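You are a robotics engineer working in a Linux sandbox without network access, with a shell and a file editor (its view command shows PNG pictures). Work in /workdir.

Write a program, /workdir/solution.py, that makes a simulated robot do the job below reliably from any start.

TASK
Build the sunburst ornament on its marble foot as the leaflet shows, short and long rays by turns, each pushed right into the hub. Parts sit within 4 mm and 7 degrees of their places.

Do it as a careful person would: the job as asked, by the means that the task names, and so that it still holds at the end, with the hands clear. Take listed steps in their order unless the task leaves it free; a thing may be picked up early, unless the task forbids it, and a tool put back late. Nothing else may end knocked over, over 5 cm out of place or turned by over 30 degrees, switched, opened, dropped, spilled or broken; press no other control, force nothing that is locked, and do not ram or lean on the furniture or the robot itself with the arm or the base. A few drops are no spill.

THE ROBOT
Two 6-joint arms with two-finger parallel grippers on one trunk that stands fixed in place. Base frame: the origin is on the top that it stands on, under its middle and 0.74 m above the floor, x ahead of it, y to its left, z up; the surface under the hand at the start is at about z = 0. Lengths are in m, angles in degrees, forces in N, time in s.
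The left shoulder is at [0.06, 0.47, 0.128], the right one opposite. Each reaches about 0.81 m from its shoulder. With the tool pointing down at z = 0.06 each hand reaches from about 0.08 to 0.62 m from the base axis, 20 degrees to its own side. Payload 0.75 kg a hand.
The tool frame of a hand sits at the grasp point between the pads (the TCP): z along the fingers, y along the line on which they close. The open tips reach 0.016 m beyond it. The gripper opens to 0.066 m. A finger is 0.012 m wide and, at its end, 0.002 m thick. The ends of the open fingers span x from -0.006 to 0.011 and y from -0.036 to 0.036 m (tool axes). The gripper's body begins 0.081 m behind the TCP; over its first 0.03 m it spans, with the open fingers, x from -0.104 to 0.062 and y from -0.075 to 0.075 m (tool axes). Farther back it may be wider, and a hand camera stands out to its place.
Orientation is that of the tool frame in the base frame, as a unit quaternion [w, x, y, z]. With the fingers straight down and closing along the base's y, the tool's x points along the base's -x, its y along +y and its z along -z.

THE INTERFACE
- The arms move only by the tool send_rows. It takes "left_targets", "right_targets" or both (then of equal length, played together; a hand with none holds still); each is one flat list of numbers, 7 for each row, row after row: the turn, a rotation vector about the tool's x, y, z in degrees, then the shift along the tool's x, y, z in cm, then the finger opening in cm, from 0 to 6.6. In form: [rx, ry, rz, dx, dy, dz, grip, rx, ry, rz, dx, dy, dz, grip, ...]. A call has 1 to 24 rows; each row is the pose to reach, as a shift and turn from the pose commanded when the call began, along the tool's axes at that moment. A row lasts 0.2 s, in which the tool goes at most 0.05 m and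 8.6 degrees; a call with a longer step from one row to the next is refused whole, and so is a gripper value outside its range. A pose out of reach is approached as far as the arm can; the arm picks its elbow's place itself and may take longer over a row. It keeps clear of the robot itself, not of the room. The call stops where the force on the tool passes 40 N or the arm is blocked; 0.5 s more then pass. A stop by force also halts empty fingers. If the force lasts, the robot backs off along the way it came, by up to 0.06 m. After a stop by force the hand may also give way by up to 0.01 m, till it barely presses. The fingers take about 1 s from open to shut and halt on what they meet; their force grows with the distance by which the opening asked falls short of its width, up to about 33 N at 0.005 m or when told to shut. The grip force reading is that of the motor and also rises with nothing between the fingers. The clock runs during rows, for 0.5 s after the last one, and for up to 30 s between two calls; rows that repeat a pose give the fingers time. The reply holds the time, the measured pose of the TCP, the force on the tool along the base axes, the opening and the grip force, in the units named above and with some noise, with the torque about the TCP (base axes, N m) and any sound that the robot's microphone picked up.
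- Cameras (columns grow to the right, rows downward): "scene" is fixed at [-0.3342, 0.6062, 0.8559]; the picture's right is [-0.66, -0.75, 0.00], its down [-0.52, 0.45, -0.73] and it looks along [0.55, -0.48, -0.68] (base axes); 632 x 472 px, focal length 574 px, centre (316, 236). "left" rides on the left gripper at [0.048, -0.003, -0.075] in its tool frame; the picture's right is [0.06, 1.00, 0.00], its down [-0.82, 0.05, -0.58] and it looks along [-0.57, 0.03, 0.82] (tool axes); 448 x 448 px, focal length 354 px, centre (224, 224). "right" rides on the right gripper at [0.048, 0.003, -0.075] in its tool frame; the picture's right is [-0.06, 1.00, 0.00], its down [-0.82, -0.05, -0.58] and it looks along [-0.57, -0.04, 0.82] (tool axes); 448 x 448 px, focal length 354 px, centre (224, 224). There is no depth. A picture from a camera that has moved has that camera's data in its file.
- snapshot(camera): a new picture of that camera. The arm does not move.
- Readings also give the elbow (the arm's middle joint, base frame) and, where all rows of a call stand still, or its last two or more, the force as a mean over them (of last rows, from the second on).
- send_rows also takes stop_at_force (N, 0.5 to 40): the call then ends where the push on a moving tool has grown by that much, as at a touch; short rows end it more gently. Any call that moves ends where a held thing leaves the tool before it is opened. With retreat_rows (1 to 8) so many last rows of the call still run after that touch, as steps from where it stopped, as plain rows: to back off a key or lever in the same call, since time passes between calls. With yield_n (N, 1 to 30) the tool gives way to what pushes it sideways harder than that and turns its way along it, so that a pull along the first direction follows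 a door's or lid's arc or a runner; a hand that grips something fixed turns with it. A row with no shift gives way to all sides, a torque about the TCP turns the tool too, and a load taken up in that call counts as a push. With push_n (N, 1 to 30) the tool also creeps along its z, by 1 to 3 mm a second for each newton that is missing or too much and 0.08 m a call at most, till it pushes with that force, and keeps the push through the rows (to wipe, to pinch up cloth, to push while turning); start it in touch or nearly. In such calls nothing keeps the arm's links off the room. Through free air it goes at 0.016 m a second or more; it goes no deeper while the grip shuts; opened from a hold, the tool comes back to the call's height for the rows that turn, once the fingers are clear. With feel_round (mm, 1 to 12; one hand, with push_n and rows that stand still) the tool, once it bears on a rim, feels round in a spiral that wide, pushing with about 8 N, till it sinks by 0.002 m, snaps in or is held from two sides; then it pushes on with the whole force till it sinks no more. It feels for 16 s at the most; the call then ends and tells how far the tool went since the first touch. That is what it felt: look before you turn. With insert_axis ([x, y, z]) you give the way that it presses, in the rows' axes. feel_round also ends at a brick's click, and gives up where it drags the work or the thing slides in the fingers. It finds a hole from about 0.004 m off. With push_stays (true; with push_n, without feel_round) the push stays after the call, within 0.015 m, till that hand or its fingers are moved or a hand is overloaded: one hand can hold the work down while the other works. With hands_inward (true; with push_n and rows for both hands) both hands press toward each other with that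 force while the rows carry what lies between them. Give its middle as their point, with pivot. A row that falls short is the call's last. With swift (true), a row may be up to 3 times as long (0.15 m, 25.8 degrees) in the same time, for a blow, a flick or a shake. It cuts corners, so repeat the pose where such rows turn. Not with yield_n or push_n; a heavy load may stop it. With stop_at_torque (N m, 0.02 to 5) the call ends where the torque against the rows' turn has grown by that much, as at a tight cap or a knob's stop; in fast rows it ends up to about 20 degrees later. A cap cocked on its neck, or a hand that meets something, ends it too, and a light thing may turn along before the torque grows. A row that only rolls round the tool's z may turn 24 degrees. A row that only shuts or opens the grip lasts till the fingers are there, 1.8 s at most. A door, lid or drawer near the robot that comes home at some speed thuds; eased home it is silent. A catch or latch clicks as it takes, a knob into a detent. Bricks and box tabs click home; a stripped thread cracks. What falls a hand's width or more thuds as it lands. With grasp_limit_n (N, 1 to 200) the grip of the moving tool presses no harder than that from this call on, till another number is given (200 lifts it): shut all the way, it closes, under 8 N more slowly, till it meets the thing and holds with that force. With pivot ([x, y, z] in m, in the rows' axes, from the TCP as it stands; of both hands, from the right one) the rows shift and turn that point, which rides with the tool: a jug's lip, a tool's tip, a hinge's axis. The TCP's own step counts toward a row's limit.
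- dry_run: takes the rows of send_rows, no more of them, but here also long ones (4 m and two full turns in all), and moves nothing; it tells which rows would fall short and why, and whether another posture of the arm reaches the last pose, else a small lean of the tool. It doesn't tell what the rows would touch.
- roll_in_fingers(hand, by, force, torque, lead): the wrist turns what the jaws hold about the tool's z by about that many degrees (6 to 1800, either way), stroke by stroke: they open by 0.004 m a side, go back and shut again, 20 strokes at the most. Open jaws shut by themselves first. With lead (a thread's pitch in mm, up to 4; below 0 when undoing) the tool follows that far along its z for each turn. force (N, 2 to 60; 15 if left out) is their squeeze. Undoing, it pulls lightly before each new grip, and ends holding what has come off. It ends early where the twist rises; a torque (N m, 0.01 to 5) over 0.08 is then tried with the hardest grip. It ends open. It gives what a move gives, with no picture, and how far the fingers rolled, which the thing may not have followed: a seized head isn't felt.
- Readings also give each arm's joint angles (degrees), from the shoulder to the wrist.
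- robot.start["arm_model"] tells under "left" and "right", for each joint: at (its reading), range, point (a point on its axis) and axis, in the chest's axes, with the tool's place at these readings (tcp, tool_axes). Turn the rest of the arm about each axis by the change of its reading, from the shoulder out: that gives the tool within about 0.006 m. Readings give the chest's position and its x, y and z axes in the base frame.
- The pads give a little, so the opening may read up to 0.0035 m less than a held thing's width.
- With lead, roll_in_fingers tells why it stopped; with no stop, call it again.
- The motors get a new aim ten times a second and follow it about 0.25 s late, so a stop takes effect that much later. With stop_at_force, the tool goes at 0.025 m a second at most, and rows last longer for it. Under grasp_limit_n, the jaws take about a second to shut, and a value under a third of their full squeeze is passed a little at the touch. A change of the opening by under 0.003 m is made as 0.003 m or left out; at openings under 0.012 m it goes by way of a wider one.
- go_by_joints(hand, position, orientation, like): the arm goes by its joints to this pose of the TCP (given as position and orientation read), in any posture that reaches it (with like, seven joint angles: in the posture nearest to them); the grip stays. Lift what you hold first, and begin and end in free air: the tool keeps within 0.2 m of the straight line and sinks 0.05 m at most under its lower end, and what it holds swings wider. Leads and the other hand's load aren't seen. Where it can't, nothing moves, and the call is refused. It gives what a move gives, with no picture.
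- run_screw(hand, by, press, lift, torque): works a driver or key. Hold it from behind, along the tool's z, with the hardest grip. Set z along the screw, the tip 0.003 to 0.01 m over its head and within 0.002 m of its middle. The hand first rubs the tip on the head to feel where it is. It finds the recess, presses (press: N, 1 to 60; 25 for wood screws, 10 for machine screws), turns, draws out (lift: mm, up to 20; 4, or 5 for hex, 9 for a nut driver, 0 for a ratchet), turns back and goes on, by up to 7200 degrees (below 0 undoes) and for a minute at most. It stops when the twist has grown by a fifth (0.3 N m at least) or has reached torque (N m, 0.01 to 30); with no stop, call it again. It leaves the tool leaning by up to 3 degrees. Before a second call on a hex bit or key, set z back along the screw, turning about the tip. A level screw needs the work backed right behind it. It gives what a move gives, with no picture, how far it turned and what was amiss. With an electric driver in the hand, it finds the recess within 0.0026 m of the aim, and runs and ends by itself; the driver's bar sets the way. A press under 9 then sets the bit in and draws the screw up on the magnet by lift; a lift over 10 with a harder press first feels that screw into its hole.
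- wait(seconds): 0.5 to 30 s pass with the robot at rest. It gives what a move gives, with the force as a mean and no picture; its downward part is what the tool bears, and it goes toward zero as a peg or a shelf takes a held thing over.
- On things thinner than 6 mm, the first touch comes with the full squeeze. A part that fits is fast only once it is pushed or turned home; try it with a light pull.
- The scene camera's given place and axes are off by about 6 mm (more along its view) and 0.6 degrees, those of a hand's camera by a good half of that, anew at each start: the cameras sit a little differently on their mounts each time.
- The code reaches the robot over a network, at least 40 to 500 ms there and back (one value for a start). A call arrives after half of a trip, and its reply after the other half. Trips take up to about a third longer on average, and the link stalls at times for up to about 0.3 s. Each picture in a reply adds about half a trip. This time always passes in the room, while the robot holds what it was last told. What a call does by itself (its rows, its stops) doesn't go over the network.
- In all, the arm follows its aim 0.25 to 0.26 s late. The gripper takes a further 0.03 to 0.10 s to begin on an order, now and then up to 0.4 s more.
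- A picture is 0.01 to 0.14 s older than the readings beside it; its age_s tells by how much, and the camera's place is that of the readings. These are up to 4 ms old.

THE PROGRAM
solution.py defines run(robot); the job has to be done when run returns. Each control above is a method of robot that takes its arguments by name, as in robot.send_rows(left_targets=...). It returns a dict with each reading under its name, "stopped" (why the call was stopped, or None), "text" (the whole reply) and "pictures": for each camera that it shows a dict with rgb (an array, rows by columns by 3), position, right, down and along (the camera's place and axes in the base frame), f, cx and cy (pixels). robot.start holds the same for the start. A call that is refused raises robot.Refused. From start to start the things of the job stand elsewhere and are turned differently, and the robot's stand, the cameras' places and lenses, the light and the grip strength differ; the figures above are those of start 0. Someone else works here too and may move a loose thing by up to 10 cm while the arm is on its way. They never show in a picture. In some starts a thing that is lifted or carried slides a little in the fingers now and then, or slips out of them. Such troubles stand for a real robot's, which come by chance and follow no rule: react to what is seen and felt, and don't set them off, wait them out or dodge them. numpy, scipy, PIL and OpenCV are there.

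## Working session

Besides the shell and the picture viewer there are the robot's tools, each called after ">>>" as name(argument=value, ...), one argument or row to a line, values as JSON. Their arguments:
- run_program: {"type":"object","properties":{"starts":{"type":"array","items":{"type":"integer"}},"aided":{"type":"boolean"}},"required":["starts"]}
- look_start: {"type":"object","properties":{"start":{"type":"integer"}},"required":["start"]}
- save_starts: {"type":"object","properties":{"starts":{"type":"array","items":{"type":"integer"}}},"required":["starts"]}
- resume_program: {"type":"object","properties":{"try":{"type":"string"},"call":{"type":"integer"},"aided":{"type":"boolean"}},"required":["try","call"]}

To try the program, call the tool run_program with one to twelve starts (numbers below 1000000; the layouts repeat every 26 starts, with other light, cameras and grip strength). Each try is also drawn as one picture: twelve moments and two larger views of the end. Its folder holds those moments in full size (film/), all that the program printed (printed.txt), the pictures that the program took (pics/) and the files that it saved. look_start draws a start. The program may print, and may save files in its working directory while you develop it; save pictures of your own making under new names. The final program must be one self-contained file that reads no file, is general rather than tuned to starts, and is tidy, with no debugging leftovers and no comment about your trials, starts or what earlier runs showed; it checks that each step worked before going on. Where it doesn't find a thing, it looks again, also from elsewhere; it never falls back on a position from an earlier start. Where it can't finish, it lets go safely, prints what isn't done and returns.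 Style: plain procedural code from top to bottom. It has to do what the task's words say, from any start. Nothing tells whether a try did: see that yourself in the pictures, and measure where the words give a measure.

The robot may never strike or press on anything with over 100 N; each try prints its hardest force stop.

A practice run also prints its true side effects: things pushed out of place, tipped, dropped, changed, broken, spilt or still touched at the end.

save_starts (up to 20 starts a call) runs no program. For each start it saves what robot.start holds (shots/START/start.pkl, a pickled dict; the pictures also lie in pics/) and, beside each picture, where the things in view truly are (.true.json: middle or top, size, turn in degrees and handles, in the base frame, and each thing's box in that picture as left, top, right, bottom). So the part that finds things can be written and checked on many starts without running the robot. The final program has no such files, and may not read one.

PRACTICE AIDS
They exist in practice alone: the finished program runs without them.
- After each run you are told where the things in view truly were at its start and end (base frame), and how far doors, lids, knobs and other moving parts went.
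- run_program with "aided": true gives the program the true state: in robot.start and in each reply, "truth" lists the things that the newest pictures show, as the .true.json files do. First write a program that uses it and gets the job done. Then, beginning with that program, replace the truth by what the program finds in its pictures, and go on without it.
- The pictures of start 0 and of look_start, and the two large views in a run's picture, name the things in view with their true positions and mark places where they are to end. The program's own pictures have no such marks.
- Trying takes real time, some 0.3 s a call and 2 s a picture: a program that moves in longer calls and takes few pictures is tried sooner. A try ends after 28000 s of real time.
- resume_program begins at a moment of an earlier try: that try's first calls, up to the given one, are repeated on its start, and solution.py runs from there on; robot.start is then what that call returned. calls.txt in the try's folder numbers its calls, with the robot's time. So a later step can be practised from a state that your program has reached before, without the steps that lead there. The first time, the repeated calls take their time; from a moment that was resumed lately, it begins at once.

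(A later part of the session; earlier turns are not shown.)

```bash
    grips.costs += np.repeat(np.minimum(fitting, PASSING_COST + 3 * (fitting.min() < np.inf)), count)
    return grips


def way_out(name):
    """The shift that frees a part from what bears it."""
    if parents[name] in (None, *HANDS):
        return 0.015 * Z * (parents[name] is None)
    return 0.028 * where(name)[:3, 2]


def plan_grip(hand, name, grips, way):
    """Strokes that take a part with each grip and then shift it this way, and their costs."""
    there = where(name) @ grips.tools
    strokes = postures(hand, np.concatenate([backed_off(there, [0.04, 0.018, 0]), slide(there, way, [1])], 1))
    bodies = obstacles(hand, [], parents[name] == OTHER[hand])
    costs = stroke_costs(hand, strokes, bodies, grips.opening, grips.costs, 2.5)
    return SimpleNamespace(hand=hand, name=name, grips=grips, strokes=strokes, costs=costs, best=costs.min())


def best_plan(names, grips):
    """The easiest way to take one of these parts, given each hand's grips."""
    return min((plan_grip(hand, name, grips[hand], way_out(name)) for name in names for hand in HANDS),
               key=lambda plan: plan.best)


# ---------------------------------------------------------------- taking parts

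def gripping(hand):
    return arms[hand].grip == 0 and arms[hand].opening > 1.5 * MM


def check_grip(hand):
    if not gripping(hand):
        raise Failed(f"the {kind_of(load_of(hand))} has slipped out")


def let_go(robot, hand):
    set_grip(robot, hand, arms[hand].opening + 0.014)
    move_straight(robot, hand, -0.04 * where(hand)[:3, 2])


def close_on(robot, hand, name, grips, way):
    """Brings the open fingers round a part, watching it, and shuts them."""
    plan = plan_grip(hand, name, grips, way)
    for _ in range(4):
        nearness = np.nan_to_num(0.2 * travel(plan.strokes[:, 0], joints(hand)))
        k = go(robot, hand, plan.strokes, plan.costs + nearness, grips.opening)
        before = where(name)
        seen = name in look(robot, [hand], [name])
        if not seen:
            confirm(robot, name)
        plan, change = plan_grip(hand, name, grips, way), to_twist(inverse(before) @ where(name))
        if seen and np.isfinite(plan.costs[k]) and np.linalg.norm(change * np.repeat([0.04, 1], 3)) < 0.008:
            break
    else:
        raise Failed(f"the {kind_of(name)} can't be approached")
    for _ in range(2):
        tool = where(name) @ grips.tools[k]
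        creep_up(robot, hand, tool, tool[:3, 2], PAD, 1.3 * MM)
        fallen.discard(name)
        look(robot, [hand], [name])
        if missing(name) or np.linalg.norm((where(name) @ grips.tools[k] - tool)[:3, 3]) < 1.5 * MM:
            break
    set_grip(robot, hand, 0)
    if missing(name) or not gripping(hand) or arms[hand].opening > grips.opening - 0.013:
        set_grip(robot, hand, grips.opening)
        move_straight(robot, hand, -0.04 * where(hand)[:3, 2])
        confirm(robot, name)
        raise Failed(f"the fingers missed the {kind_of(name)}")


def take_over(hand, name):
    hand_over(name, hand)
    doubt_more(name, spread(1.5, 1.5, 1, 0.3))
    unsettle(name)


def pick(robot, hand, name, grips):
    """Takes a part out of its holder or off the bench."""
    close_on(robot, hand, name, grips, way_out(name))
    way, bearer = way_out(name), parents[name]
    take_over(hand, name)
    if bearer:
        unsettle(bearer, 0.3)
    move_straight(robot, hand, way + 0.005 * unit(way), 0.2)
    check_grip(hand)
    look(robot, [hand], [name])
    # A part that has slid down between the fingers may still be in its slot.
    for slot in berths(name):
        offset = offset_from(slot, name)[0]
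        if np.linalg.norm(offset[:2]) < 0.01 and offset[2] < slot.depth + 0.008:
            move_straight(robot, hand, (slot.depth + 0.012 - offset[2]) * unit(way), 0.2)


def hold_out(robot, giver, name, grips):
    """Brings a held part to where the other hand can take it, and rules out grips that meet these fingers."""
    taker, tools = OTHER[giver], poses[name] @ grips.tools
    bodies = hand_bodies(np.eye(4), arms[giver].opening) + hand_bodies(shift(-0.02 * Z), arms[giver].opening + 0.014)
    balls = np.vstack([hand_balls(grips.opening), hand_balls(arms[giver].opening)])
    grips.costs += gap_costs(gaps(carry(tools, balls[:, :3]), balls[:, 3], bodies) - 2 * MM)
    count = 60000
    choice = rng.choice(np.argsort(grips.costs)[:60], count)
    parts = shift(rng.uniform([0.18, -0.15, 0.12], [0.34, 0.15, 0.3], (count, 3)))
    parts[:, :3, :3] = Rotation.from_quat(rng.normal(size=(count, 4))).as_matrix()
    giving = postures(giver, backed_off(parts @ inverse(poses[name]), [0, 0.04]))
    taking = postures(taker, backed_off(parts @ inverse(poses[name]) @ tools[choice], [0.04, 0]))
    room = np.minimum(slack(giver, giving), slack(taker, taking)).min(1)
    costs = grips.costs[choice] + 0.4 * travel(giving[:, 0], joints(giver)) + 0.4 * travel(taking[:, 0], HOME[taker])
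    costs = np.where(room > 10 * DEG, costs + 5 * parts[:, 2, 3], np.inf)
    costs[np.argsort(costs)[60:]] = np.inf
    around = {hand: obstacles(hand, [name], False) for hand in HANDS}
    for k in np.flatnonzero(np.isfinite(costs)):
        gap = min(clearance(giver, giving[k], around[giver], grips.opening, name).min(),
                  clearance(taker, taking[k], around[taker], grips.opening).min(),
                  clearance(taker, taking[k], arm_bodies(giver, giving[k, 0])[:len(LINKS)], grips.opening).min())
        costs[k] += gap_costs(gap - 0.012)
    go(robot, giver, giving, costs)


def pass_on(robot, giver, name, seat):
    """Passes a part to the other hand in mid-air."""
    taker = OTHER[giver]
    grips = grips_for(taker, name, seat)
    hold_out(robot, giver, name, grips)
    check_grip(giver)
    unsettle(name, 0.3)
    look(robot, [giver], [name])
    close_on(robot, taker, name, grips, 0 * Z)
    take_over(taker, name)
    let_go(robot, giver)
    check_grip(taker)
    look(robot, [giver, taker], [name])


def put_down(robot, hand, name):
    """Lays a held part on a free spot of the bench."""
    count, balls = 20000, BALLS[kind_of(name)]
    parts = shift(rng.uniform([0.15, -0.35, 0], [0.4, 0.35, 0], (count, 3)))
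    parts[:, :3, :3] = Rotation.from_quat(rng.normal(size=(count, 4))).as_matrix()
    parts[:, 2, 3] = 2 * MM - (carry(parts, balls[:, :3])[..., 2] - balls[:, 3]).min(1)
    tools, centres = parts @ inverse(poses[name]), carry(parts, balls[:, :3])
    strokes = postures(hand, np.concatenate([slide(tools, Z, [0.03, 0]), backed_off(tools, [0.04])], 1))
    around = obstacles(hand, [], False)
    costs = 100 * centres[..., 2].mean(1) + 100 * (FAR - gaps(centres, balls[:, 3], around[1:]))
    costs += 8 * (1 - np.abs(parts[:, 2, 2])) * (name in BEADS)
    k = go(robot, hand, strokes, stroke_costs(hand, strokes, around, arms[hand].opening + 0.014, costs, 1))
    follow(robot, hand, strokes[k, 1:2], 0.3)
    lose(name)
    fallen.add(name)
    let_go(robot, hand)


# ---------------------------------------------------------------- making room
# A holder is dragged by a part that stands in it. The hub is keyed to its holder, so fingers that shut
# on it askew turn both; the ray holder trails behind its middle ray.

HANDLES = {"hub": "hub holder", "long ray 1": "ray holder"}
LEFT_ASIDE = 0.035  # a holder that ends farther than this from where it stood is put back


def plan_drag(handle, offset, skew=0.0):
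    """The easiest way to drag a holder by this offset; it ends turned by half the skew."""
    holder, plans = HANDLES[handle], []
    stages = np.array([shift(share * offset) @ where(holder) @ turn(2, skew * (1 - share / 2)) for share in (0.3, 0.65, 1)])
    others = [holder, *borne_by(holder)]
    room = gaps(carry(stages, BALLS[holder][:, :3]), BALLS[holder][:, 3], obstacles("left", others, False))
    for hand in HANDS:
        grips = grips_on("hub") if handle == "hub" else grips_from(
            "long ray", [(0, z, 6, 0, lean, (z - 33) / 8) for z in (33, 39, 45) for lean in range(-100, 101, 10) if abs(lean) > 45])
        tools = stages @ poses[handle] @ grips.tools[:, None]
        strokes = postures(hand, np.concatenate([tools, backed_off(tools[:, -1], [0.04])], 1))
        grips.costs += np.inf if room.min() < 0 else stroke_costs(hand, strokes, obstacles(hand, others, False), grips.opening)
        if skew:
            grips.tools, grips.opening = turn(2, skew) @ grips.tools, WIDE_OPEN
        plans.append(plan_grip(hand, handle, grips, 0 * Z))
    plan = min(plans, key=lambda each: each.best)
    plan.offset, plan.skew, plan.end = offset, skew, stages[-1]
    return plan


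def plan_room(names, grips):
    """The shortest drag after which all these parts are easy to take, and what taking them then costs."""
    options = []
    for handle, holder in HANDLES.items():
        if parents.get(handle) != holder or missing(holder) or np.linalg.norm((where(holder) - where(names[0]))[:2, 3]) > 0.25:
            continue
        turns, skews = (range(0, 360, 30), (0, -16, 16, -24, 24, -32, 32)) if handle == "hub" else ((0, -20, 20), (0,))
        for far in (0.03,) if handle in names else np.arange(0.03, 0.2, 0.03):
            options += [(far / 0.03 + abs(skew) / 6 + 0.001 * abs(angle), handle,
                         far * (where(holder) @ turn(2, angle * DEG))[:3, 1] * [1, 1, 0], skew * DEG)
                        for angle in turns for skew in skews]
    best, least, tried = None, np.inf, 0
    for effort, handle, offset, skew in sorted(options, key=lambda option: option[0])[:120]:
        if 0.5 * effort > least - 2 or tried == 40:
            break
        plan, holder = plan_drag(handle, offset, skew), HANDLES[handle]
        if plan.best < 2 * AWKWARD:
            before, poses[holder], tried = poses[holder], plan.end, tried + 1
            plan.after = max(best_plan([name], grips).best for name in names)
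            poses[holder] = before
            if plan.after + 0.5 * (effort + plan.best) < least:
                best, least = plan, plan.after + 0.5 * (effort + plan.best)
    return best


def drag(robot, plan):
    """Drags a holder over the bench as planned, and looks where it has got to."""
    hand, holder = plan.hand, HANDLES[plan.name]
    close_on(robot, hand, plan.name, plan.grips, 0 * Z)
    start = poses[holder]
    origins.setdefault(holder, start[:3, 3])
    poses[holder] = start @ turn(2, plan.skew)
    hand_over(holder, hand)
    shares = np.linspace(0, 1, 3 + int(np.linalg.norm(plan.offset) / 0.01))
    stages = shift(np.outer(shares, plan.offset)) @ start @ turn(2, plan.skew * (1 - shares / 2))
    follow(robot, hand, postures(hand, shift(3 * MM * Z) @ stages @ inverse(poses[holder])), 0.2)
    note(holder, None, stages[-1], spread(0.02, 5, 4, 0.05))
    unsettle(plan.name)
    let_go(robot, hand)
    confirm(robot, holder)


def put_back(robot, handle):
    """Drags a holder back to where it stood."""
    holder = HANDLES[handle]
    for _ in range(2):
        offset = (origins.get(holder, poses[holder][:3, 3]) - poses[holder][:3, 3]) * [1, 1, 0]
        if np.linalg.norm(offset) < LEFT_ASIDE:
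            return
        plans = (plan_drag(handle, offset - short * unit(offset)) for short in (0.005, 0.015, 0.025))
        plan = min(plans, key=lambda each: each.best - 100 * np.linalg.norm(each.offset))
        if np.isfinite(plan.best):
            drag(robot, plan)


def fetch(robot, names, seat):
    """Picks up the one of these parts that is easiest to take and fit; a holder's handle comes last."""
    names = [name for name in names if parents[name] != HANDLES.get(name, "")] or names
    if parents[names[0]] == HANDLES.get(names[0], ""):
        put_back(robot, names[0])
    grips = {hand: grips_for(hand, names[0], seat) for hand in HANDS}
    plan = best_plan(names, grips)
    for _ in range(2):
        room = plan_room(names, grips) if plan.best > AWKWARD else None
        if room is None or room.after > plan.best - 3:
            break
        drag(robot, room)
        plan = best_plan(names, grips)
    if np.isinf(plan.best):
        raise Failed(f"no {seat.kind} is in reach")
    pick(robot, plan.hand, plan.name, plan.grips)
    return plan.name


# ---------------------------------------------------------------- fitting parts

def filled(seat):
    name = None if missing(seat.bearer) else occupant(seat)
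    return name is not None and offset_from(seat, name)[0][2] < 2.5 * MM


def carrying_strokes(hand, name, seat):
    """For each symmetry of a held part, the stroke that fits it, and its cost."""
    turns = symmetries(seat.kind, 6)
    return turns, *fitting_strokes(hand, name, seat, turns @ inverse(poses[name]))


def watch(robot, hand, name, seat, stroke, eyes):
    """Puts the free hand's camera where it sees the seat across the lines of sight from the eyes so far."""
    place = place_of(seat)
    points = carry(place, mouth_of(seat.kind) + np.outer(seat.depth + np.array([0.002, 0.012, 0.025]), Z))
    ways = unit(np.array(eyes) - points[0])
    keep_off = [body for q in stroke[1:] for body in arm_bodies(hand, q)]

    def liking(views):
        return 3 * ((views @ ways.T) ** 2).sum(1) + 4 * (views @ place[:3, 2] - 0.4) ** 2

    with suppress(Failed):
        move_to_view(robot, OTHER[hand], points, 0.16, liking, [name], keep_off)
    eyes.append(where(OTHER[hand] + " camera")[:3, 3])


def line_up(robot, hand, name, seat, stroke, eyes):
    """Brings the held part to just before its seat, as both cameras see it."""
    mouth, misses = mouth_of(seat.kind), 0
    for count in range(9):
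        seen = look(robot, [hand, OTHER[hand]], [name, seat.bearer])
        check_grip(hand)
        if missing(seat.bearer):
            break
        offset, tilt, doubt = offset_from(seat, name)
        aside = np.linalg.norm(offset[:2])
        if not {name, seat.bearer} <= seen or doubt > (0.5 + 0.15 * misses) * MM:
            misses += 1
            if misses > 3:
                break
            watch(robot, hand, name, seat, stroke, eyes)
        elif aside < (0.8 + 0.1 * count) * MM and offset[2] < seat.depth + 5 * MM and tilt < 2 * DEG:
            return
        else:
            tool = place_of(seat) @ shift((seat.depth + 3 * MM) * Z) @ inverse(poses[name])
            creep_up(robot, hand, tool, -place_of(seat)[:3, 2], carry(poses[name], mouth[None])[0], 0.65 * MM)
    if seat.bearer not in seen:
        confirm(robot, seat.bearer)
    if name not in seen:
        put_down(robot, hand, name)
    raise Failed(f"the {seat.kind} can't be lined up")


def advance(robot, hand, name, seat, stop, stir=0.0):
    """Slides the held part along its seat's axis to this height, stirs there, and tells how far it stays short."""
    start = stop if stir else offset_from(seat, name)[0][2]
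    offsets = np.outer(np.linspace(start, stop, 2 + int(abs(start - stop) / 0.004))[1:], Z)
    if stir:
        shares = np.linspace(0, 1, 21)
        offsets = offsets + stir * np.sin(np.pi * shares[:, None]) * turn(2, 5 * np.pi * shares)[:, :3, 0]
    follow(robot, hand, postures(hand, place_of(seat) @ shift(offsets) @ inverse(poses[name])))
    return offset_from(seat, name)[0][2] - stop


def hub_askew():
    return to_twist(poses["hub"])[2] if parents.get("hub") == "foot" else 0


def square_hub(robot, hand, name):
    """Turns the hub square with the foot, within its play on the post, by a ray that sticks out of its side."""
    for _ in range(3):
        if abs(hub_askew()) < 1.2 * DEG:
            return
        back = where("foot") @ turn(2, -np.clip(hub_askew(), -3 * DEG, 3 * DEG)) @ inverse(where("foot"))
        follow(robot, hand, postures(hand, back @ tool_at(hand, arms[hand].goal + arms[hand].error))[None], 0.2)
        unsettle("hub")
        look(robot, [OTHER[hand]], [name, "hub"])


def push_home(robot, hand, name, seat):
    """Slides an engaged part on in short stages, so that a jam meets little force, and lets it go."""
    for count in range(3):
        height = offset_from(seat, name)[0][2]
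        for stop in np.linspace(height, -(2 + count) * MM, 2 + int(max(height, 0) / 0.011))[1:]:
            if advance(robot, hand, name, seat, stop) > 4.5 * MM or count:
                if advance(robot, hand, name, seat, stop, 1.5 * MM) > 4.5 * MM:
                    break
        unsettle(name, 0.3)
        unsettle(seat.bearer, 0.7 if seat.bearer == "hub" else 0.1)
        look(robot, [OTHER[hand]], [name, seat.bearer])
        if offset_from(seat, name)[0][2] < 1.5 * MM:
            break
    if abs(seat.socket) > 1:
        square_hub(robot, hand, name)
    hand_over(name, seat.bearer)
    unsettle(name, 1.5)
    unsettle(seat.bearer, 1.0 if seat.bearer == "hub" else 0.2)
    let_go(robot, hand)
    if name not in look(robot, [hand, OTHER[hand]], [name]):
        confirm(robot, name)


def insert(robot, hand, name, seat):
    """Carries a held part to its seat and into it."""
    turns, strokes, costs = carrying_strokes(hand, name, seat)
    k = go(robot, hand, strokes, costs + np.nan_to_num(0.3 * travel(strokes[:, 0], joints(hand))))
    check_grip(hand)
    reframe(name, inverse(turns[k]))
    unsettle(name, 0.3)
    eyes = [where(hand + " camera")[:3, 3]]
    for _ in range(3):
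        watch(robot, hand, name, seat, strokes[k], eyes)
        line_up(robot, hand, name, seat, strokes[k], eyes)
        entry = seat.depth - 6 * MM
        if advance(robot, hand, name, seat, entry) < 2.5 * MM or advance(robot, hand, name, seat, entry, 2.2 * MM) < 2.8 * MM:
            look(robot, [OTHER[hand]], [name, seat.bearer])
            if engaged(seat, name):
                return push_home(robot, hand, name, seat)
        advance(robot, hand, name, seat, seat.depth + 10 * MM)
        unsettle(name, 0.6)
        unsettle(seat.bearer, 0.5)
    raise Failed(f"the {seat.kind} doesn't go in")


def push_again(robot, name, seat):
    """Takes hold of a part that is in its seat, and pushes it home."""
    grips = grips_on(seat.kind)
    way = -(offset_from(seat, name)[0][2] + 3 * MM) * place_of(seat)[:3, 2]
    plan = min((plan_grip(hand, name, grips, way) for hand in HANDS if not load_of(hand)), key=lambda each: each.best)
    close_on(robot, plan.hand, name, grips, way)
    take_over(plan.hand, name)
    watch(robot, plan.hand, name, seat, np.tile(joints(plan.hand), (2, 1)), [where(plan.hand + " camera")[:3, 3]])
    look(robot, [plan.hand, OTHER[plan.hand]], [name, seat.bearer])
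    push_home(robot, plan.hand, name, seat)


# ---------------------------------------------------------------- the job

def fill(robot, seat):
    """Gets a part of the right kind into a seat."""
    find(robot, seat.bearer)
    names = [name for name in THINGS if kind_of(name) == seat.kind and parents.get(name) != seat.bearer]
    for name in names:
        with suppress(Failed):
            find(robot, name)
    if occupant(seat):
        return filled(seat) or push_again(robot, occupant(seat), seat)
    names = [name for name in names if not missing(name) and parents[name] != seat.bearer]
    if not names:
        raise Failed(f"no {seat.kind} is to be found")
    name = next((each for each in names if parents[each] in HANDS), None) or fetch(robot, names, seat)
    for _ in range(2):
        if carrying_strokes(parents[name], name, seat)[2].min() < AWKWARD:
            break
        pass_on(robot, parents[name], name, seat)
    insert(robot, parents[name], name, seat)


def recover(robot):
    """After a mishap: notes what has left the fingers, and lets go of what is borne by something else."""
    for hand in HANDS:
        name = load_of(hand)
        if name and (not gripping(hand) or name in BLOCKS or any(engaged(seat, name) for seat in berths(name))):
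            lose(name)
            fallen.update([name] if name in BEADS else [])
        if arms[hand].grip == 0 and not load_of(hand):
            with suppress(Failed):
                let_go(robot, hand)


def attempt(robot, step, *arguments):
    """Does a step, and tidies up if it fails."""
    try:
        step(robot, *arguments)
    except Failed as trouble:
        print(trouble)
        recover(robot)


def empty_hands(robot):
    for hand in HANDS:
        if load_of(hand):
            attempt(robot, put_down, hand, load_of(hand))


def build(robot):
    """Fills the seats in the leaflet's order."""
    for seat in SEATS:
        for _ in range(5):
            if not filled(seat):
                attempt(robot, fill, seat)
        empty_hands(robot)
        if not filled(seat) and seat.bearer == "foot":
            return


def inspect(robot):
    """Looks at every fitted part once more."""
    for name in found_things():
        if "foot" in bearers(name)[1:]:
            unsettle(name, 0.7)
    unchecked = {name for name in found_things() if "foot" in bearers(name)}
    for hand in HANDS:
        park(robot, OTHER[hand])
        front = where("foot")[:3, 1] * np.sign(where("foot")[0, 1]) + 0.3 * Z + 0.4 * SIDE[hand] * Y
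        move_to_view(robot, hand, carry(where("foot"), 0.13 * Z[None]), 0.27, from_direction(front, 4), THINGS)
        unchecked -= look(robot, [hand], unchecked)
    for name in unchecked:
        confirm(robot, name)
    if abs(hub_askew()) > 2.5 * DEG and filled(SEATS[-2]):
        push_again(robot, occupant(SEATS[-2]), SEATS[-2])


def run(robot):
    begin(robot)
    survey(robot)
    for name in STANDING:
        attempt(robot, find, name)
    for _ in range(2):
        build(robot)
        if not missing("foot"):
            attempt(robot, inspect)
        if all(filled(seat) for seat in SEATS):
            break
    empty_hands(robot)
    for handle, holder in HANDLES.items():
        if parents.get(handle) == holder and not missing(holder):
            attempt(robot, put_back, handle)
    for hand in HANDS:
        attempt(robot, park, hand)
    undone = [seat.kind + f" in socket {seat.socket}" * (seat.bearer == "hub") for seat in SEATS if not filled(seat)]
    print("Not fitted: " + ", ".join(undone) if undone else "The ornament is built.")
E
cat > feas.py <<'E'
from truth import *
def seq(s,jit=None,verbose=True):
    setup(s); origins.clear(); out=[]; t0=time.time()
    if jit: jit()
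    for seat in SEATS:
        names=[n for n in THINGS if kind_of(n)==seat.kind and parents[n]!=seat.bearer]
        names=[n for n in names if parents[n]!=HANDLES.get(n,"")] or names; tag=''
        if parents[names[0]]==HANDLES.get(names[0],""):
            holder=HANDLES[names[0]]; offset=(origins.get(holder,poses[holder][:3,3])-poses[holder][:3,3])*[1,1,0]
            if np.linalg.norm(offset)>LEFT_ASIDE:
                p=min((plan_drag(names[0],offset-sh*unit(offset)) for sh in (0.005,0.015,0.025)),key=lambda e:e.best-100*np.linalg.norm(e.offset))
                tag+=f"<back {np.linalg.norm(p.offset)*1000:.0f} {p.hand[0]}{p.best:.1f}>"; poses[holder]=p.end
        grips={h:grips_for(h,names[0],seat) for h in HANDS}; plan=best_plan(names,grips)
        if plan.best>AWKWARD:
            t=time.time(); room=plan_room(names,grips)
            if room is not None and room.after<plan.best-3:
                holder=HANDLES[room.name]; origins.setdefault(holder,poses[holder][:3,3]); poses[holder]=room.end
                tag+=f"<{plan.best:.0f} drag {holder[0]} {(room.offset[:2]*1000).round()} sk{room.skew/DEG:.0f} {room.hand[0]}{room.best:.1f} {time.time()-t:.0f}s>"; plan=best_plan(names,grips)
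            else: tag+=f"<no room {time.time()-t:.0f}s>"
        ps=''
        if np.isfinite(plan.best):
            note(plan.name,plan.hand,inverse(plan.grips.tools[plan.costs.argmin()]),0)
            own=carrying_strokes(plan.hand,plan.name,seat)[2].min(); ps='P' if own>AWKWARD else f'/{own:.0f}' if own>4 else ''
        out.append(f"{tag}{plan.hand[0]}{plan.best:.1f}{ps}")
        note(plan.name,seat.bearer,seat.pose,0)
    print(s,*out,f"{time.time()-t0:.0f}s",flush=True)
if __name__=='__main__':
    for s in map(int,sys.argv[1:]): seq(s)
E
python3 - <<'E'
s=open('truth.py').read()
s=s.replace("def setup(s):","""RAYS=[n for n in SLOTS if n!='hub']
def stock(h):
    for p,sl in SLOTS.items():
        if sl.bearer==h: note(p,h,sl.pose,spread(1.5,1.5,.6,.3))
def setup(s):""").replace("if n in LOOKS:","if n in STANDING:")
open('truth.py','w').write(s)
s=open('load.py').read(); s=s.replace("from mont import mont","from mont import mont\nRAYS=[n for n in SLOTS if n!='hub']"); open('load.py','w').write(s)
E
export OMP_NUM_THREADS=1 OPENBLAS_NUM_THREADS=1; python3 feas.py 16 0 2 19
```

```text
16 l4.9 <no room 50s>l10.1 l2.4 r1.6 l2.7 r2.0 r5.5P r1.5 l1.5 l1.6 72s
0 r5.1 <inf drag h [ 76. -48.] sk0 l1.7 37s>l6.0 <back 85 l1.7>l5.7 r1.4 r2.0 r1.4 l3.1 r1.4 l3.4 r1.6 63s
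2 l4.9 l5.0 <inf drag h [29.  8.] sk24 l2.1 3s>l2.9 r1.7 l4.2 r5.3 <12 drag r [166.  70.] sk0 r1.7 16s>l2.0 r1.5 l1.4 <back 175 r1.7>r2.1 37s
19 l5.2 l5.3 r4.7 r5.4 <inf drag r [179. -16.] sk0 r1.7 26s>l2.3 r2.0 r8.1P r1.4 l2.3 <back 175 r1.7>r1.8 45s
```

```bash
cd /workdir; cat build.sh; wc src/*.py; cat src/p1_shapes.py
```

```text
#!/bin/bash
# build.sh [final | extra.py]
cd /workdir
cat src/p*.py > solution.py
if [ "$1" != final ]; then cat src/dev.py $1 >> solution.py; fi
python3 -m py_compile solution.py && wc -l solution.py
  134   839  7325 src/dev.py
  399  2567 18083 src/p1_shapes.py
  569  3582 26488 src/p2_vision.py
  377  2127 17223 src/p3_motion.py
  652  3681 29626 src/p4_task.py
 2131 12796 98745 total
"""Builds the sunburst ornament: two beads and the hub on the foot's post, then the rays.

The hand cameras fit the parts' known outlines; the same fits calibrate both arms as the
job goes on. Every move is planned in joint space against a model of the bench.
"""
from contextlib import suppress
from types import SimpleNamespace

import cv2
import numpy as np
from scipy.sparse.csgraph import dijkstra
from scipy.spatial import ConvexHull
from scipy.spatial.transform import Rotation

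MM, DEG = 0.001, np.pi / 180
X, Y, Z = np.eye(3)
HANDS = ("left", "right")
SIDE = {"left": 1, "right": -1}
OTHER = {"left": "right", "right": "left"}
rng = np.random.default_rng(0)


class Failed(Exception):
    """A step did not work; the message says which."""


# ---------------------------------------------------------------- poses (4 x 4, stackable)

def shift(offset):
    offset = np.asarray(offset, float)
    pose = np.tile(np.eye(4), offset.shape[:-1] + (1, 1))
    pose[..., :3, 3] = offset
    return pose


def turn(axis, angle):
    """A turn about the x, y or z axis (0, 1, 2)."""
    pose = np.tile(np.eye(4), np.shape(angle) + (1, 1))
    i, j = (axis + 1) % 3, (axis + 2) % 3
    pose[..., i, i] = pose[..., j, j] = np.cos(angle)
    pose[..., j, i] = np.sin(angle)
    pose[..., i, j] = -np.sin(angle)
    return pose


def inverse(pose):
    out = pose.copy()
    out[..., :3, :3] = np.swapaxes(pose[..., :3, :3], -1, -2)
    out[..., :3, 3:] = -out[..., :3, :3] @ pose[..., :3, 3:]
    return out


def carry(pose, points):
    return points @ np.swapaxes(pose[..., :3, :3], -1, -2) + pose[..., None, :3, 3]


def from_twist(twist):
    """The pose for a rotation vector followed by a shift."""
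    pose = shift(twist[..., 3:])
    pose[..., :3, :3] = Rotation.from_rotvec(twist[..., :3]).as_matrix()
    return pose


def to_twist(pose):
    return np.concatenate([Rotation.from_matrix(pose[..., :3, :3]).as_rotvec(), pose[..., :3, 3]], -1)


def adjoint(pose):
    """Takes a small twist from the pose's own axes to its parent's."""
    rot = pose[:3, :3]
    return np.block([[rot, np.zeros((3, 3))], [np.cross(pose[:3, 3], rot.T).T, rot]])


def unit(v):
    return v / (np.linalg.norm(v, axis=-1, keepdims=True) + 1e-12)


def aimed(origin, z_axis, x_hint):
    """Poses at origin with the given z axis, and x as near to the hint as can be."""
    z_axis = unit(z_axis)
    y_axis = unit(np.cross(z_axis, x_hint))
    pose = shift(origin)
    pose[..., :3, :3] = np.stack([np.cross(y_axis, z_axis), y_axis, z_axis], -1)
    return pose


# ---------------------------------------------------------------- the arms

UPPER_ARM, FOREARM, WRIST_TO_TCP = np.array([0.0596, 0, 0.3]), 0.3, 0.1997
JOINT_AXES = (2, 1, 1, 0, 1, 0)
SHOULDER = {hand: shift([0.06, 0.47 * SIDE[hand], 0.128]) for hand in HANDS}
CAMERA = {hand: turn(2, -3.465 * DEG * SIDE[hand]) @ shift([0.048, 0, -0.075])
          @ turn(1, -35.13 * DEG) @ turn(2, 90 * DEG) for hand in HANDS}
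# The robot stops its first joint short of its own base; the wrist is kept bent one way.
JOINT_LOW = {"left": np.array([-76.2, -48, 40, -170, 10, -170]) * DEG,
             "right": np.array([-60, -48, 40, -170, 10, -170]) * DEG}
JOINT_HIGH = {"left": np.array([60, 67, 172, 170, 122, 170]) * DEG,
              "right": np.array([76.2, 67, 172, 170, 122, 170]) * DEG}


def link_poses(shoulder, q):
    """The pose after each of the six joints, and last the tool's."""
    offsets = (0 * X, 0 * X, UPPER_ARM, FOREARM * X, 0 * X, 0 * X)
    angles = q - 90 * DEG * np.eye(6)[2]
    poses = [shoulder]
    for k in range(6):
        poses.append(poses[-1] @ shift(offsets[k]) @ turn(JOINT_AXES[k], angles[..., k]))
    return poses[1:] + [poses[-1] @ shift(WRIST_TO_TCP * X) @ turn(1, 90 * DEG)]


def joint_angles(shoulder, tool):
    """The joint angles that give these tool poses, NaN where they are too far away."""
    tool = inverse(shoulder) @ tool
    x, y, z = np.moveaxis(tool[..., :3, 3] - WRIST_TO_TCP * tool[..., :3, 2], -1, 0)
    out, upper = np.hypot(x, y), np.linalg.norm(UPPER_ARM)
    far = np.hypot(out, z)
    cosine = (upper ** 2 + far ** 2 - FOREARM ** 2) / (2 * upper * far)
    rise = np.arctan2(z, out) + np.arccos(np.where(np.abs(cosine) < 1, cosine, np.nan))
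    waist, lean = np.arctan2(y, x), np.arctan2(UPPER_ARM[2], UPPER_ARM[0]) - rise
    pitch = -np.arctan2(z - upper * np.sin(rise), out - upper * np.cos(rise))
    wrist = inverse(turn(2, waist) @ turn(1, pitch)) @ tool @ turn(1, -90 * DEG)
    return np.stack([waist, lean, pitch - lean + 90 * DEG,
                     np.arctan2(wrist[..., 1, 0], -wrist[..., 2, 0]),
                     np.arccos(np.clip(wrist[..., 0, 0], -1, 1)),
                     np.arctan2(wrist[..., 0, 1], wrist[..., 0, 2])], -1)


def joint_twists(shoulder, q):
    """Columns: the twist of the tool, in its own axes, for each joint."""
    poses = link_poses(shoulder, q)
    return np.stack([adjoint(inverse(poses[6]) @ poses[k])[:, JOINT_AXES[k]] for k in range(6)], 1)


# ---------------------------------------------------------------- solids and outlines

def solid(points):
    """A convex body as its bounding planes, with a ball that holds it."""
    planes = np.unique(ConvexHull(points).equations.round(6), axis=0)
    centre = (points.min(0) + points.max(0)) / 2
    return planes, centre, np.linalg.norm(points - centre, axis=1).max()


def placed(pose, body):
    planes, centre, reach = body
    return planes @ inverse(pose), pose[:3, :3] @ centre + pose[:3, 3], reach


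def corners(low, high):
    return np.array([[x, y, z] for x in (low[0], high[0]) for y in (low[1], high[1]) for z in (low[2], high[2])])


def spun(profile, sides=12):
    """Points of a profile of (radius, height) turned about z."""
    angles = np.arange(sides) * 2 * np.pi / sides
    return np.array([[r * np.cos(a), r * np.sin(a), z] for r, z in profile for a in angles])


def balls_along(start, end, radius):
    """A row of balls (x, y, z, radius) that covers a rod."""
    count = 1 + int(np.ceil(np.linalg.norm(np.subtract(end, start)) / (1.1 * radius)))
    return np.column_stack([np.linspace(start, end, count), np.full(count, radius)])


def edge(start, end, step, weight):
    """Outline rows (point, direction, weight) along a straight edge."""
    count = max(1, int(np.linalg.norm(end - start) / step))
    along = (np.arange(count)[:, None] + 0.5) / count
    return np.column_stack([start + along * (end - start), np.tile([*unit(end - start), weight], (count, 1))])


def ring(radius, height, step, weight=1.0):
    count = max(10, int(2 * np.pi * radius / step))
    angles = np.arange(count) * 2 * np.pi / count
    cos, sin, one = np.cos(angles), np.sin(angles), np.ones(count)
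    return np.column_stack([radius * cos, radius * sin, height * one, -sin, cos, 0 * one, weight * one])


def moved(pose, rows):
    return np.column_stack([carry(pose, rows[:, :3]), rows[:, 3:6] @ pose[:3, :3].T, rows[:, 6]])


def box_outline(eye, box, step, crease=0.3):
    """The edges of a box that show from the eye, without the shaded ones at its bottom."""
    facing = [eye < box[0], eye > box[1]]
    rows = [np.zeros((0, 7))]
    for a, i, j in np.ndindex(3, 2, 2):
        b, c = (a + 1) % 3, (a + 2) % 3
        start, end = box[0].copy(), box[1].copy()
        start[[b, c]] = end[[b, c]] = box[i, b], box[j, c]
        faces = int(facing[i][b]) + int(facing[j][c])
        if faces and end[2] > box[0, 2]:
            rows.append(edge(start, end, step, 1.0 if faces == 1 else crease))
    return np.vstack(rows)


def spun_outline(eye, profile, step, crease=0.3):
    """The outline of a convex profile turned about z."""
    normals = unit(np.diff(profile, axis=0)[:, ::-1] * [1, -1])
    off_axis, bearing = np.hypot(*eye[:2]) + 1e-9, np.arctan2(eye[1], eye[0])
    rows = [np.zeros((0, 7))]
    for k in range(1, len(normals)):
        circle = ring(*profile[k], step)
        outward = circle[:, :2] @ eye[:2] / profile[k, 0] - profile[k, 0]
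        faces = sum(n[0] * outward + n[1] * (eye[2] - profile[k, 1]) > 0 for n in normals[k - 1:k + 1])
        sharp = normals[k - 1] @ normals[k] < 0.75
        circle[:, 6] = (faces == 1) + (faces == 2) * sharp * crease
        rows.append(circle)
    for (r0, z0), (r1, z1), normal in zip(profile, profile[1:], normals):
        cosine = (r0 - normal[1] * (eye[2] - z0) / normal[0]) / off_axis if normal[0] > 0.05 else 2
        for side in (-1, 1) if abs(cosine) < 1 else ():
            out = turn(2, bearing + side * np.arccos(cosine))[:3, 0]
            rows.append(edge(r0 * out + z0 * Z, r1 * out + z1 * Z, step, 1.0))
    return np.vstack(rows)


# ---------------------------------------------------------------- the kit

FOOT_BOX = np.array([[-70, -45, 2], [70, 45, 31.6]]) * MM
POST_BOX = np.array([[-4, -3, 31.6], [4, 3, 103.6]]) * MM
POST_TOP, FOOT_TOP = 105 * MM, 32 * MM
BLOCKS = {"hub holder": np.array([[-45, -40, 0], [45, 40, 22.1]]) * MM,
          "ray holder": np.array([[-90.2, -50.2, 0], [90.2, 50.2, 28.5]]) * MM}
BEADS = {"large bead": (19.2 * MM, 15.9 * MM), "small bead": (14 * MM, 10.6 * MM)}  # radius, half height
BORE = 5.4 * MM
HUB_RADIUS, HUB_HALF, HUB_FLAT, HUB_GLASS = 42 * MM, 9 * MM, 40 * MM, 31.4 * MM
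HUB_PROFILE = np.array([[0, -9], [40, -9], [42, -7], [42, 7], [40, 9], [0, 9]]) * MM
SOCKET_PITCH, SOCKET_RADIUS, SOCKET_DEPTH = 24 * DEG, 3.35 * MM, 22 * MM
RAY_LENGTH = {"short ray": 80 * MM, "long ray": 115 * MM}
RAY_RADIUS, HEAD_LENGTH = 2.9 * MM, 28.7 * MM
HEAD_PROFILE = np.array([[2.9, -28.7], [6.4, -22], [6.4, -8], [3, 0], [0, 0]]) * MM
LEAFLET_FACE = np.array([[-210, -97, 0], [210, -97, 0], [210, 53, 265], [-210, 53, 265]]) * MM


def kind_of(name):
    return name.rstrip(" 0123456789")


def shaft_profile(kind):
    neck = RAY_LENGTH[kind] - HEAD_LENGTH
    return np.array([[0, 0], [RAY_RADIUS - 0.8 * MM, 0], [RAY_RADIUS, 0.8 * MM], [RAY_RADIUS, neck]])


def outline(kind, eye):
    """The edges that a thing shows to an eye, both in its own axes. A ray's origin is its tip."""
    step = 0.009 * max(np.linalg.norm(eye), 0.1)
    if kind == "foot":
        rows = [box_outline(eye, FOOT_BOX, step), box_outline(eye, POST_BOX, step, 0)]
    elif kind in BLOCKS:
        rows = [box_outline(eye, BLOCKS[kind], step)]
    elif kind == "leaflet":
        rows = [edge(LEAFLET_FACE[k - 1], LEAFLET_FACE[k], 2 * step, 1.0) for k in range(4)]
    elif kind in BEADS:
        radius, half = BEADS[kind]
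        far = np.linalg.norm(eye)
        rim = ring(radius * np.sqrt(1 - (radius / far) ** 2), radius ** 2 / far, step)
        rim = moved(aimed(0 * Z, eye, np.array([0.6, 0.7, 0.4])), rim)
        rows = [rim[np.abs(rim[:, 2]) < half - MM]]
        for side in (-1, 1):
            flat = ring(np.sqrt(radius ** 2 - half ** 2), side * half, step, 0.7)
            rows.append(flat[(flat[:, :3] @ eye > radius ** 2) != (side * eye[2] > half)])
        if abs(eye[2]) > half + 0.2 * far:
            rows.append(ring(BORE, np.sign(eye[2]) * half, 0.6 * step))
    elif kind == "hub":
        upright = turn(0, 90 * DEG)
        rim = moved(upright, spun_outline(eye @ upright[:3, :3], HUB_PROFILE, step, 0.15))
        rows = [rim[rim[:, 2] > 3 * MM - HUB_FLAT]]
        if abs(eye[1]) > 0.3 * np.linalg.norm(eye):
            rows.append(moved(upright, ring(HUB_GLASS, -np.sign(eye[1]) * (HUB_HALF + 0.2 * MM), step)))
        for socket in turn(1, np.arange(-3, 4) * SOCKET_PITCH):
            if unit(eye - HUB_RADIUS * socket[:3, 2]) @ socket[:3, 2] > 0.55:
                rows.append(moved(socket, ring(SOCKET_RADIUS, HUB_RADIUS - MM, 0.7 * step)))
    else:
        rows = [spun_outline(eye, HEAD_PROFILE + [0, RAY_LENGTH[kind]], step),
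                spun_outline(eye, shaft_profile(kind), step, 0)]
    rows = np.vstack(rows)
    return rows[rows[:, 6] > 0]


def width_of(kind):
    return 2 * (BEADS[kind][0] if kind in BEADS else HUB_HALF if kind == "hub" else HEAD_PROFILE[1, 0])


def mouth_of(kind):
    """The point of a part that meets the post or the socket first."""
    return -Z * (BEADS[kind][1] if kind in BEADS else HUB_FLAT if kind == "hub" else 0)


def seat_of(kind, socket=0):
    """Where a part belongs: the thing that bears it, its pose there, and how far it slides in."""
    large, small = (2 * BEADS[bead][1] for bead in BEADS)
    if kind in RAY_LENGTH:
        bearer, depth = "hub", SOCKET_DEPTH
        pose = turn(1, socket * SOCKET_PITCH) @ shift((HUB_RADIUS - SOCKET_DEPTH) * Z)
    else:
        bottom = FOOT_TOP + {"large bead": 0, "small bead": large, "hub": large + small}[kind]
        bearer, depth, pose = "foot", POST_TOP - bottom, shift(bottom * Z - mouth_of(kind))
    return SimpleNamespace(kind=kind, socket=socket, bearer=bearer, pose=pose, depth=depth)


def slot_of(kind, pose):
    """Where a part stands on its holder, in the same form."""
    bearer, depth = ("hub holder", 16 * MM) if kind == "hub" else ("ray holder", 20 * MM)
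    return SimpleNamespace(kind=kind, bearer=bearer, pose=pose, depth=depth)


# The leaflet's steps, in order. Sockets count from the hub's top.
SEATS = [seat_of("large bead"), seat_of("small bead"), seat_of("hub"),
         *(seat_of("short ray", socket) for socket in (1, -1, 3, -3)),
         *(seat_of("long ray", socket) for socket in (2, -2, 0))]
SLOTS = {"hub": slot_of("hub", shift(62.5 * MM * Z)),
         **{f"{kind} {k}": slot_of(kind, shift(np.array([x, y, 8.8]) * MM))
            for kind, xs, y in (("short ray", (-66, -22, 22, 66), -26), ("long ray", (-44, 0, 44), 26))
            for k, x in enumerate(xs)}}


def bead_profile(radius, half):
    return [(np.sqrt(radius ** 2 - z ** 2), z) for z in np.linspace(-half, half, 5)]


def hub_points():
    points = carry(turn(0, 90 * DEG), spun(HUB_PROFILE[1:-1], 24))
    return np.maximum(points, [-1, -1, -HUB_FLAT])


SOLIDS = {
    "foot": [solid(corners(*FOOT_BOX)), solid(corners(POST_BOX[0], POST_BOX[1] + 1.4 * MM * Z))],
    "hub holder": [solid(corners(*BLOCKS["hub holder"])), solid(corners([-0.004, -0.003, 0], [0.004, 0.003, 0.038]))],
    "ray holder": [solid(corners(*BLOCKS["ray holder"]))],
    "leaflet": [solid(np.vstack([LEAFLET_FACE, LEAFLET_FACE[:2] * [1, -1, 1]]))],
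    "hub": [solid(hub_points())],
    **{kind: [solid(spun(bead_profile(*BEADS[kind])))] for kind in BEADS},
    **{kind: [solid(spun(HEAD_PROFILE[:-1] + [0, length], 8)), solid(spun(shaft_profile(kind)[1:], 8))]
       for kind, length in RAY_LENGTH.items()},
}
BALLS = {
    "hub": np.vstack([balls_along(0.033 * out, -0.033 * out, HUB_HALF + MM)
                      for out in turn(1, np.arange(8) * np.pi / 8)[:, :3, 0]]),
    **{kind: np.array([[0, 0, 0, BEADS[kind][0]]]) for kind in BEADS},
    **{kind: np.vstack([balls_along(0.004 * Z, (length - HEAD_LENGTH) * Z, 0.004),
                        balls_along((length - 0.022) * Z, (length - 0.007) * Z, 0.007)])
       for kind, length in RAY_LENGTH.items()},
    **{kind: np.vstack([balls_along(*corners(*box)[[a, b]] * [1, 1, 0] + 0.016 * Z, 0.008)
                        for a, b in ((0, 2), (2, 6), (6, 4), (4, 0))]) for kind, box in BLOCKS.items()},
}


# ---------------------------------------------------------------- the robot's shape

WIDE_OPEN = 66 * MM
PAD_X = 3 * MM  # the fingers' middle lies this far along the tool's x
PAD = np.array([PAD_X, 0, 9 * MM])
FINGER_LEVELS = np.array([[17, 4.8, 1.5], [-48, 29, 21], [-72, 21, 22]]) * MM  # z, half width, thickness
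HAND_BOXES = np.array([[[-20, -76, -98], [38, 76, -72]], [[-38, -20, -135], [16, 20, -85]],
                       [[-115, -23, -138], [-60, 23, -94]], [[-62, -15, -133], [-38, 15, -112]]]) * MM
CAMERA_BALL = np.array([[55, 0, -82, 12]]) * MM
HAND_BODIES = [solid(corners(*box)) for box in HAND_BOXES] + [solid(corners([0.04, -0.012, -0.094], [0.067, 0.012, -0.07]))]
LINKS = [(1, (0, 0, 0), (0, 0, 0.3), 0.04), (2, (0, 0, 0), (0.3, 0, 0), 0.04),  # joint, from, to, radius
         (4, (-0.02, 0, 0), (0.085, 0, 0), 0.04)]


def finger_points(opening, side):
    return np.array([[PAD_X + across * half, side * (opening / 2 + out * thick), z]
                     for z, half, thick in FINGER_LEVELS for across in (-1, 1) for out in (0, 1)])


def hand_balls(opening):
    """Balls that fill the gripper, in tool axes; those of its body are a little too large."""
    rows = [CAMERA_BALL + [0, 0, 0, 2 * MM], balls_along([-0.011, 0, -0.115], [0, 0, -0.2], 0.034)]
    rows += [balls_along([x, -0.066, -0.085], [x, 0.066, -0.085], 0.018) for x in (-0.009, 0.009, 0.027)]
    rows += [balls_along([-0.098, y, -0.111], [-0.05, y, -0.125], 0.022) for y in (-0.008, 0.008)]
    for z in np.array([15.5, 13, 10, 6, 1, -5, -13, -23, -35, -48, -62]) * MM:
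        half, thick = (np.interp(-z, -FINGER_LEVELS[:, 0], FINGER_LEVELS[:, k]) for k in (1, 2))
        radius = max(0.58 * thick, 1.6 * MM)
        for y in np.array([-1, 1]) * (opening + thick) / 2:
            count = int(np.ceil(min(half / radius, 3))) + 1
            rows.append([[PAD_X + x, y, z, radius] for x in np.linspace(-1, 1, count) * (half - 0.8 * radius)])
    return np.vstack(rows)


def rod(start, end, radius):
    length = np.linalg.norm(np.subtract(end, start))
    pose = aimed(np.array(start), np.subtract(end, start), np.array([0.3, 0.9, 0.1]))
    sides = [[np.cos(a), np.sin(a), 0, -0.95 * radius] for a in np.arange(8) * np.pi / 4]
    planes = np.array(sides + [[0, 0, -1, 0], [0, 0, 1, -length]])
    return placed(pose, (planes, length / 2 * Z, np.hypot(length / 2, radius)))


def fixtures():
    """The bench top, the mast between the arms and the arms' bases."""
    bodies = [solid(corners([-1, -1, -0.1], [1, 1, -0.003])), rod([0, 0, 0], [0, 0, 0.1], 0.052),
              rod([-0.01, 0, 0.1], [-0.15, 0, 0.6], 0.03)]
    for hand in HANDS:
        ground = shift(SHOULDER[hand][:3, 3] * [1, 1, 0])
        plate = np.vstack([spun([(0.11, 0), (0.11, 0.02), (0.062, 0.08)]), corners([-0.2, -0.055, 0], [0, 0.055, 0.06])])
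        bodies += [placed(ground, solid(plate)), placed(ground, solid(spun([(0.075, 0), (0.075, 0.16)])))]
    return bodies


FIXTURES = fixtures()
```

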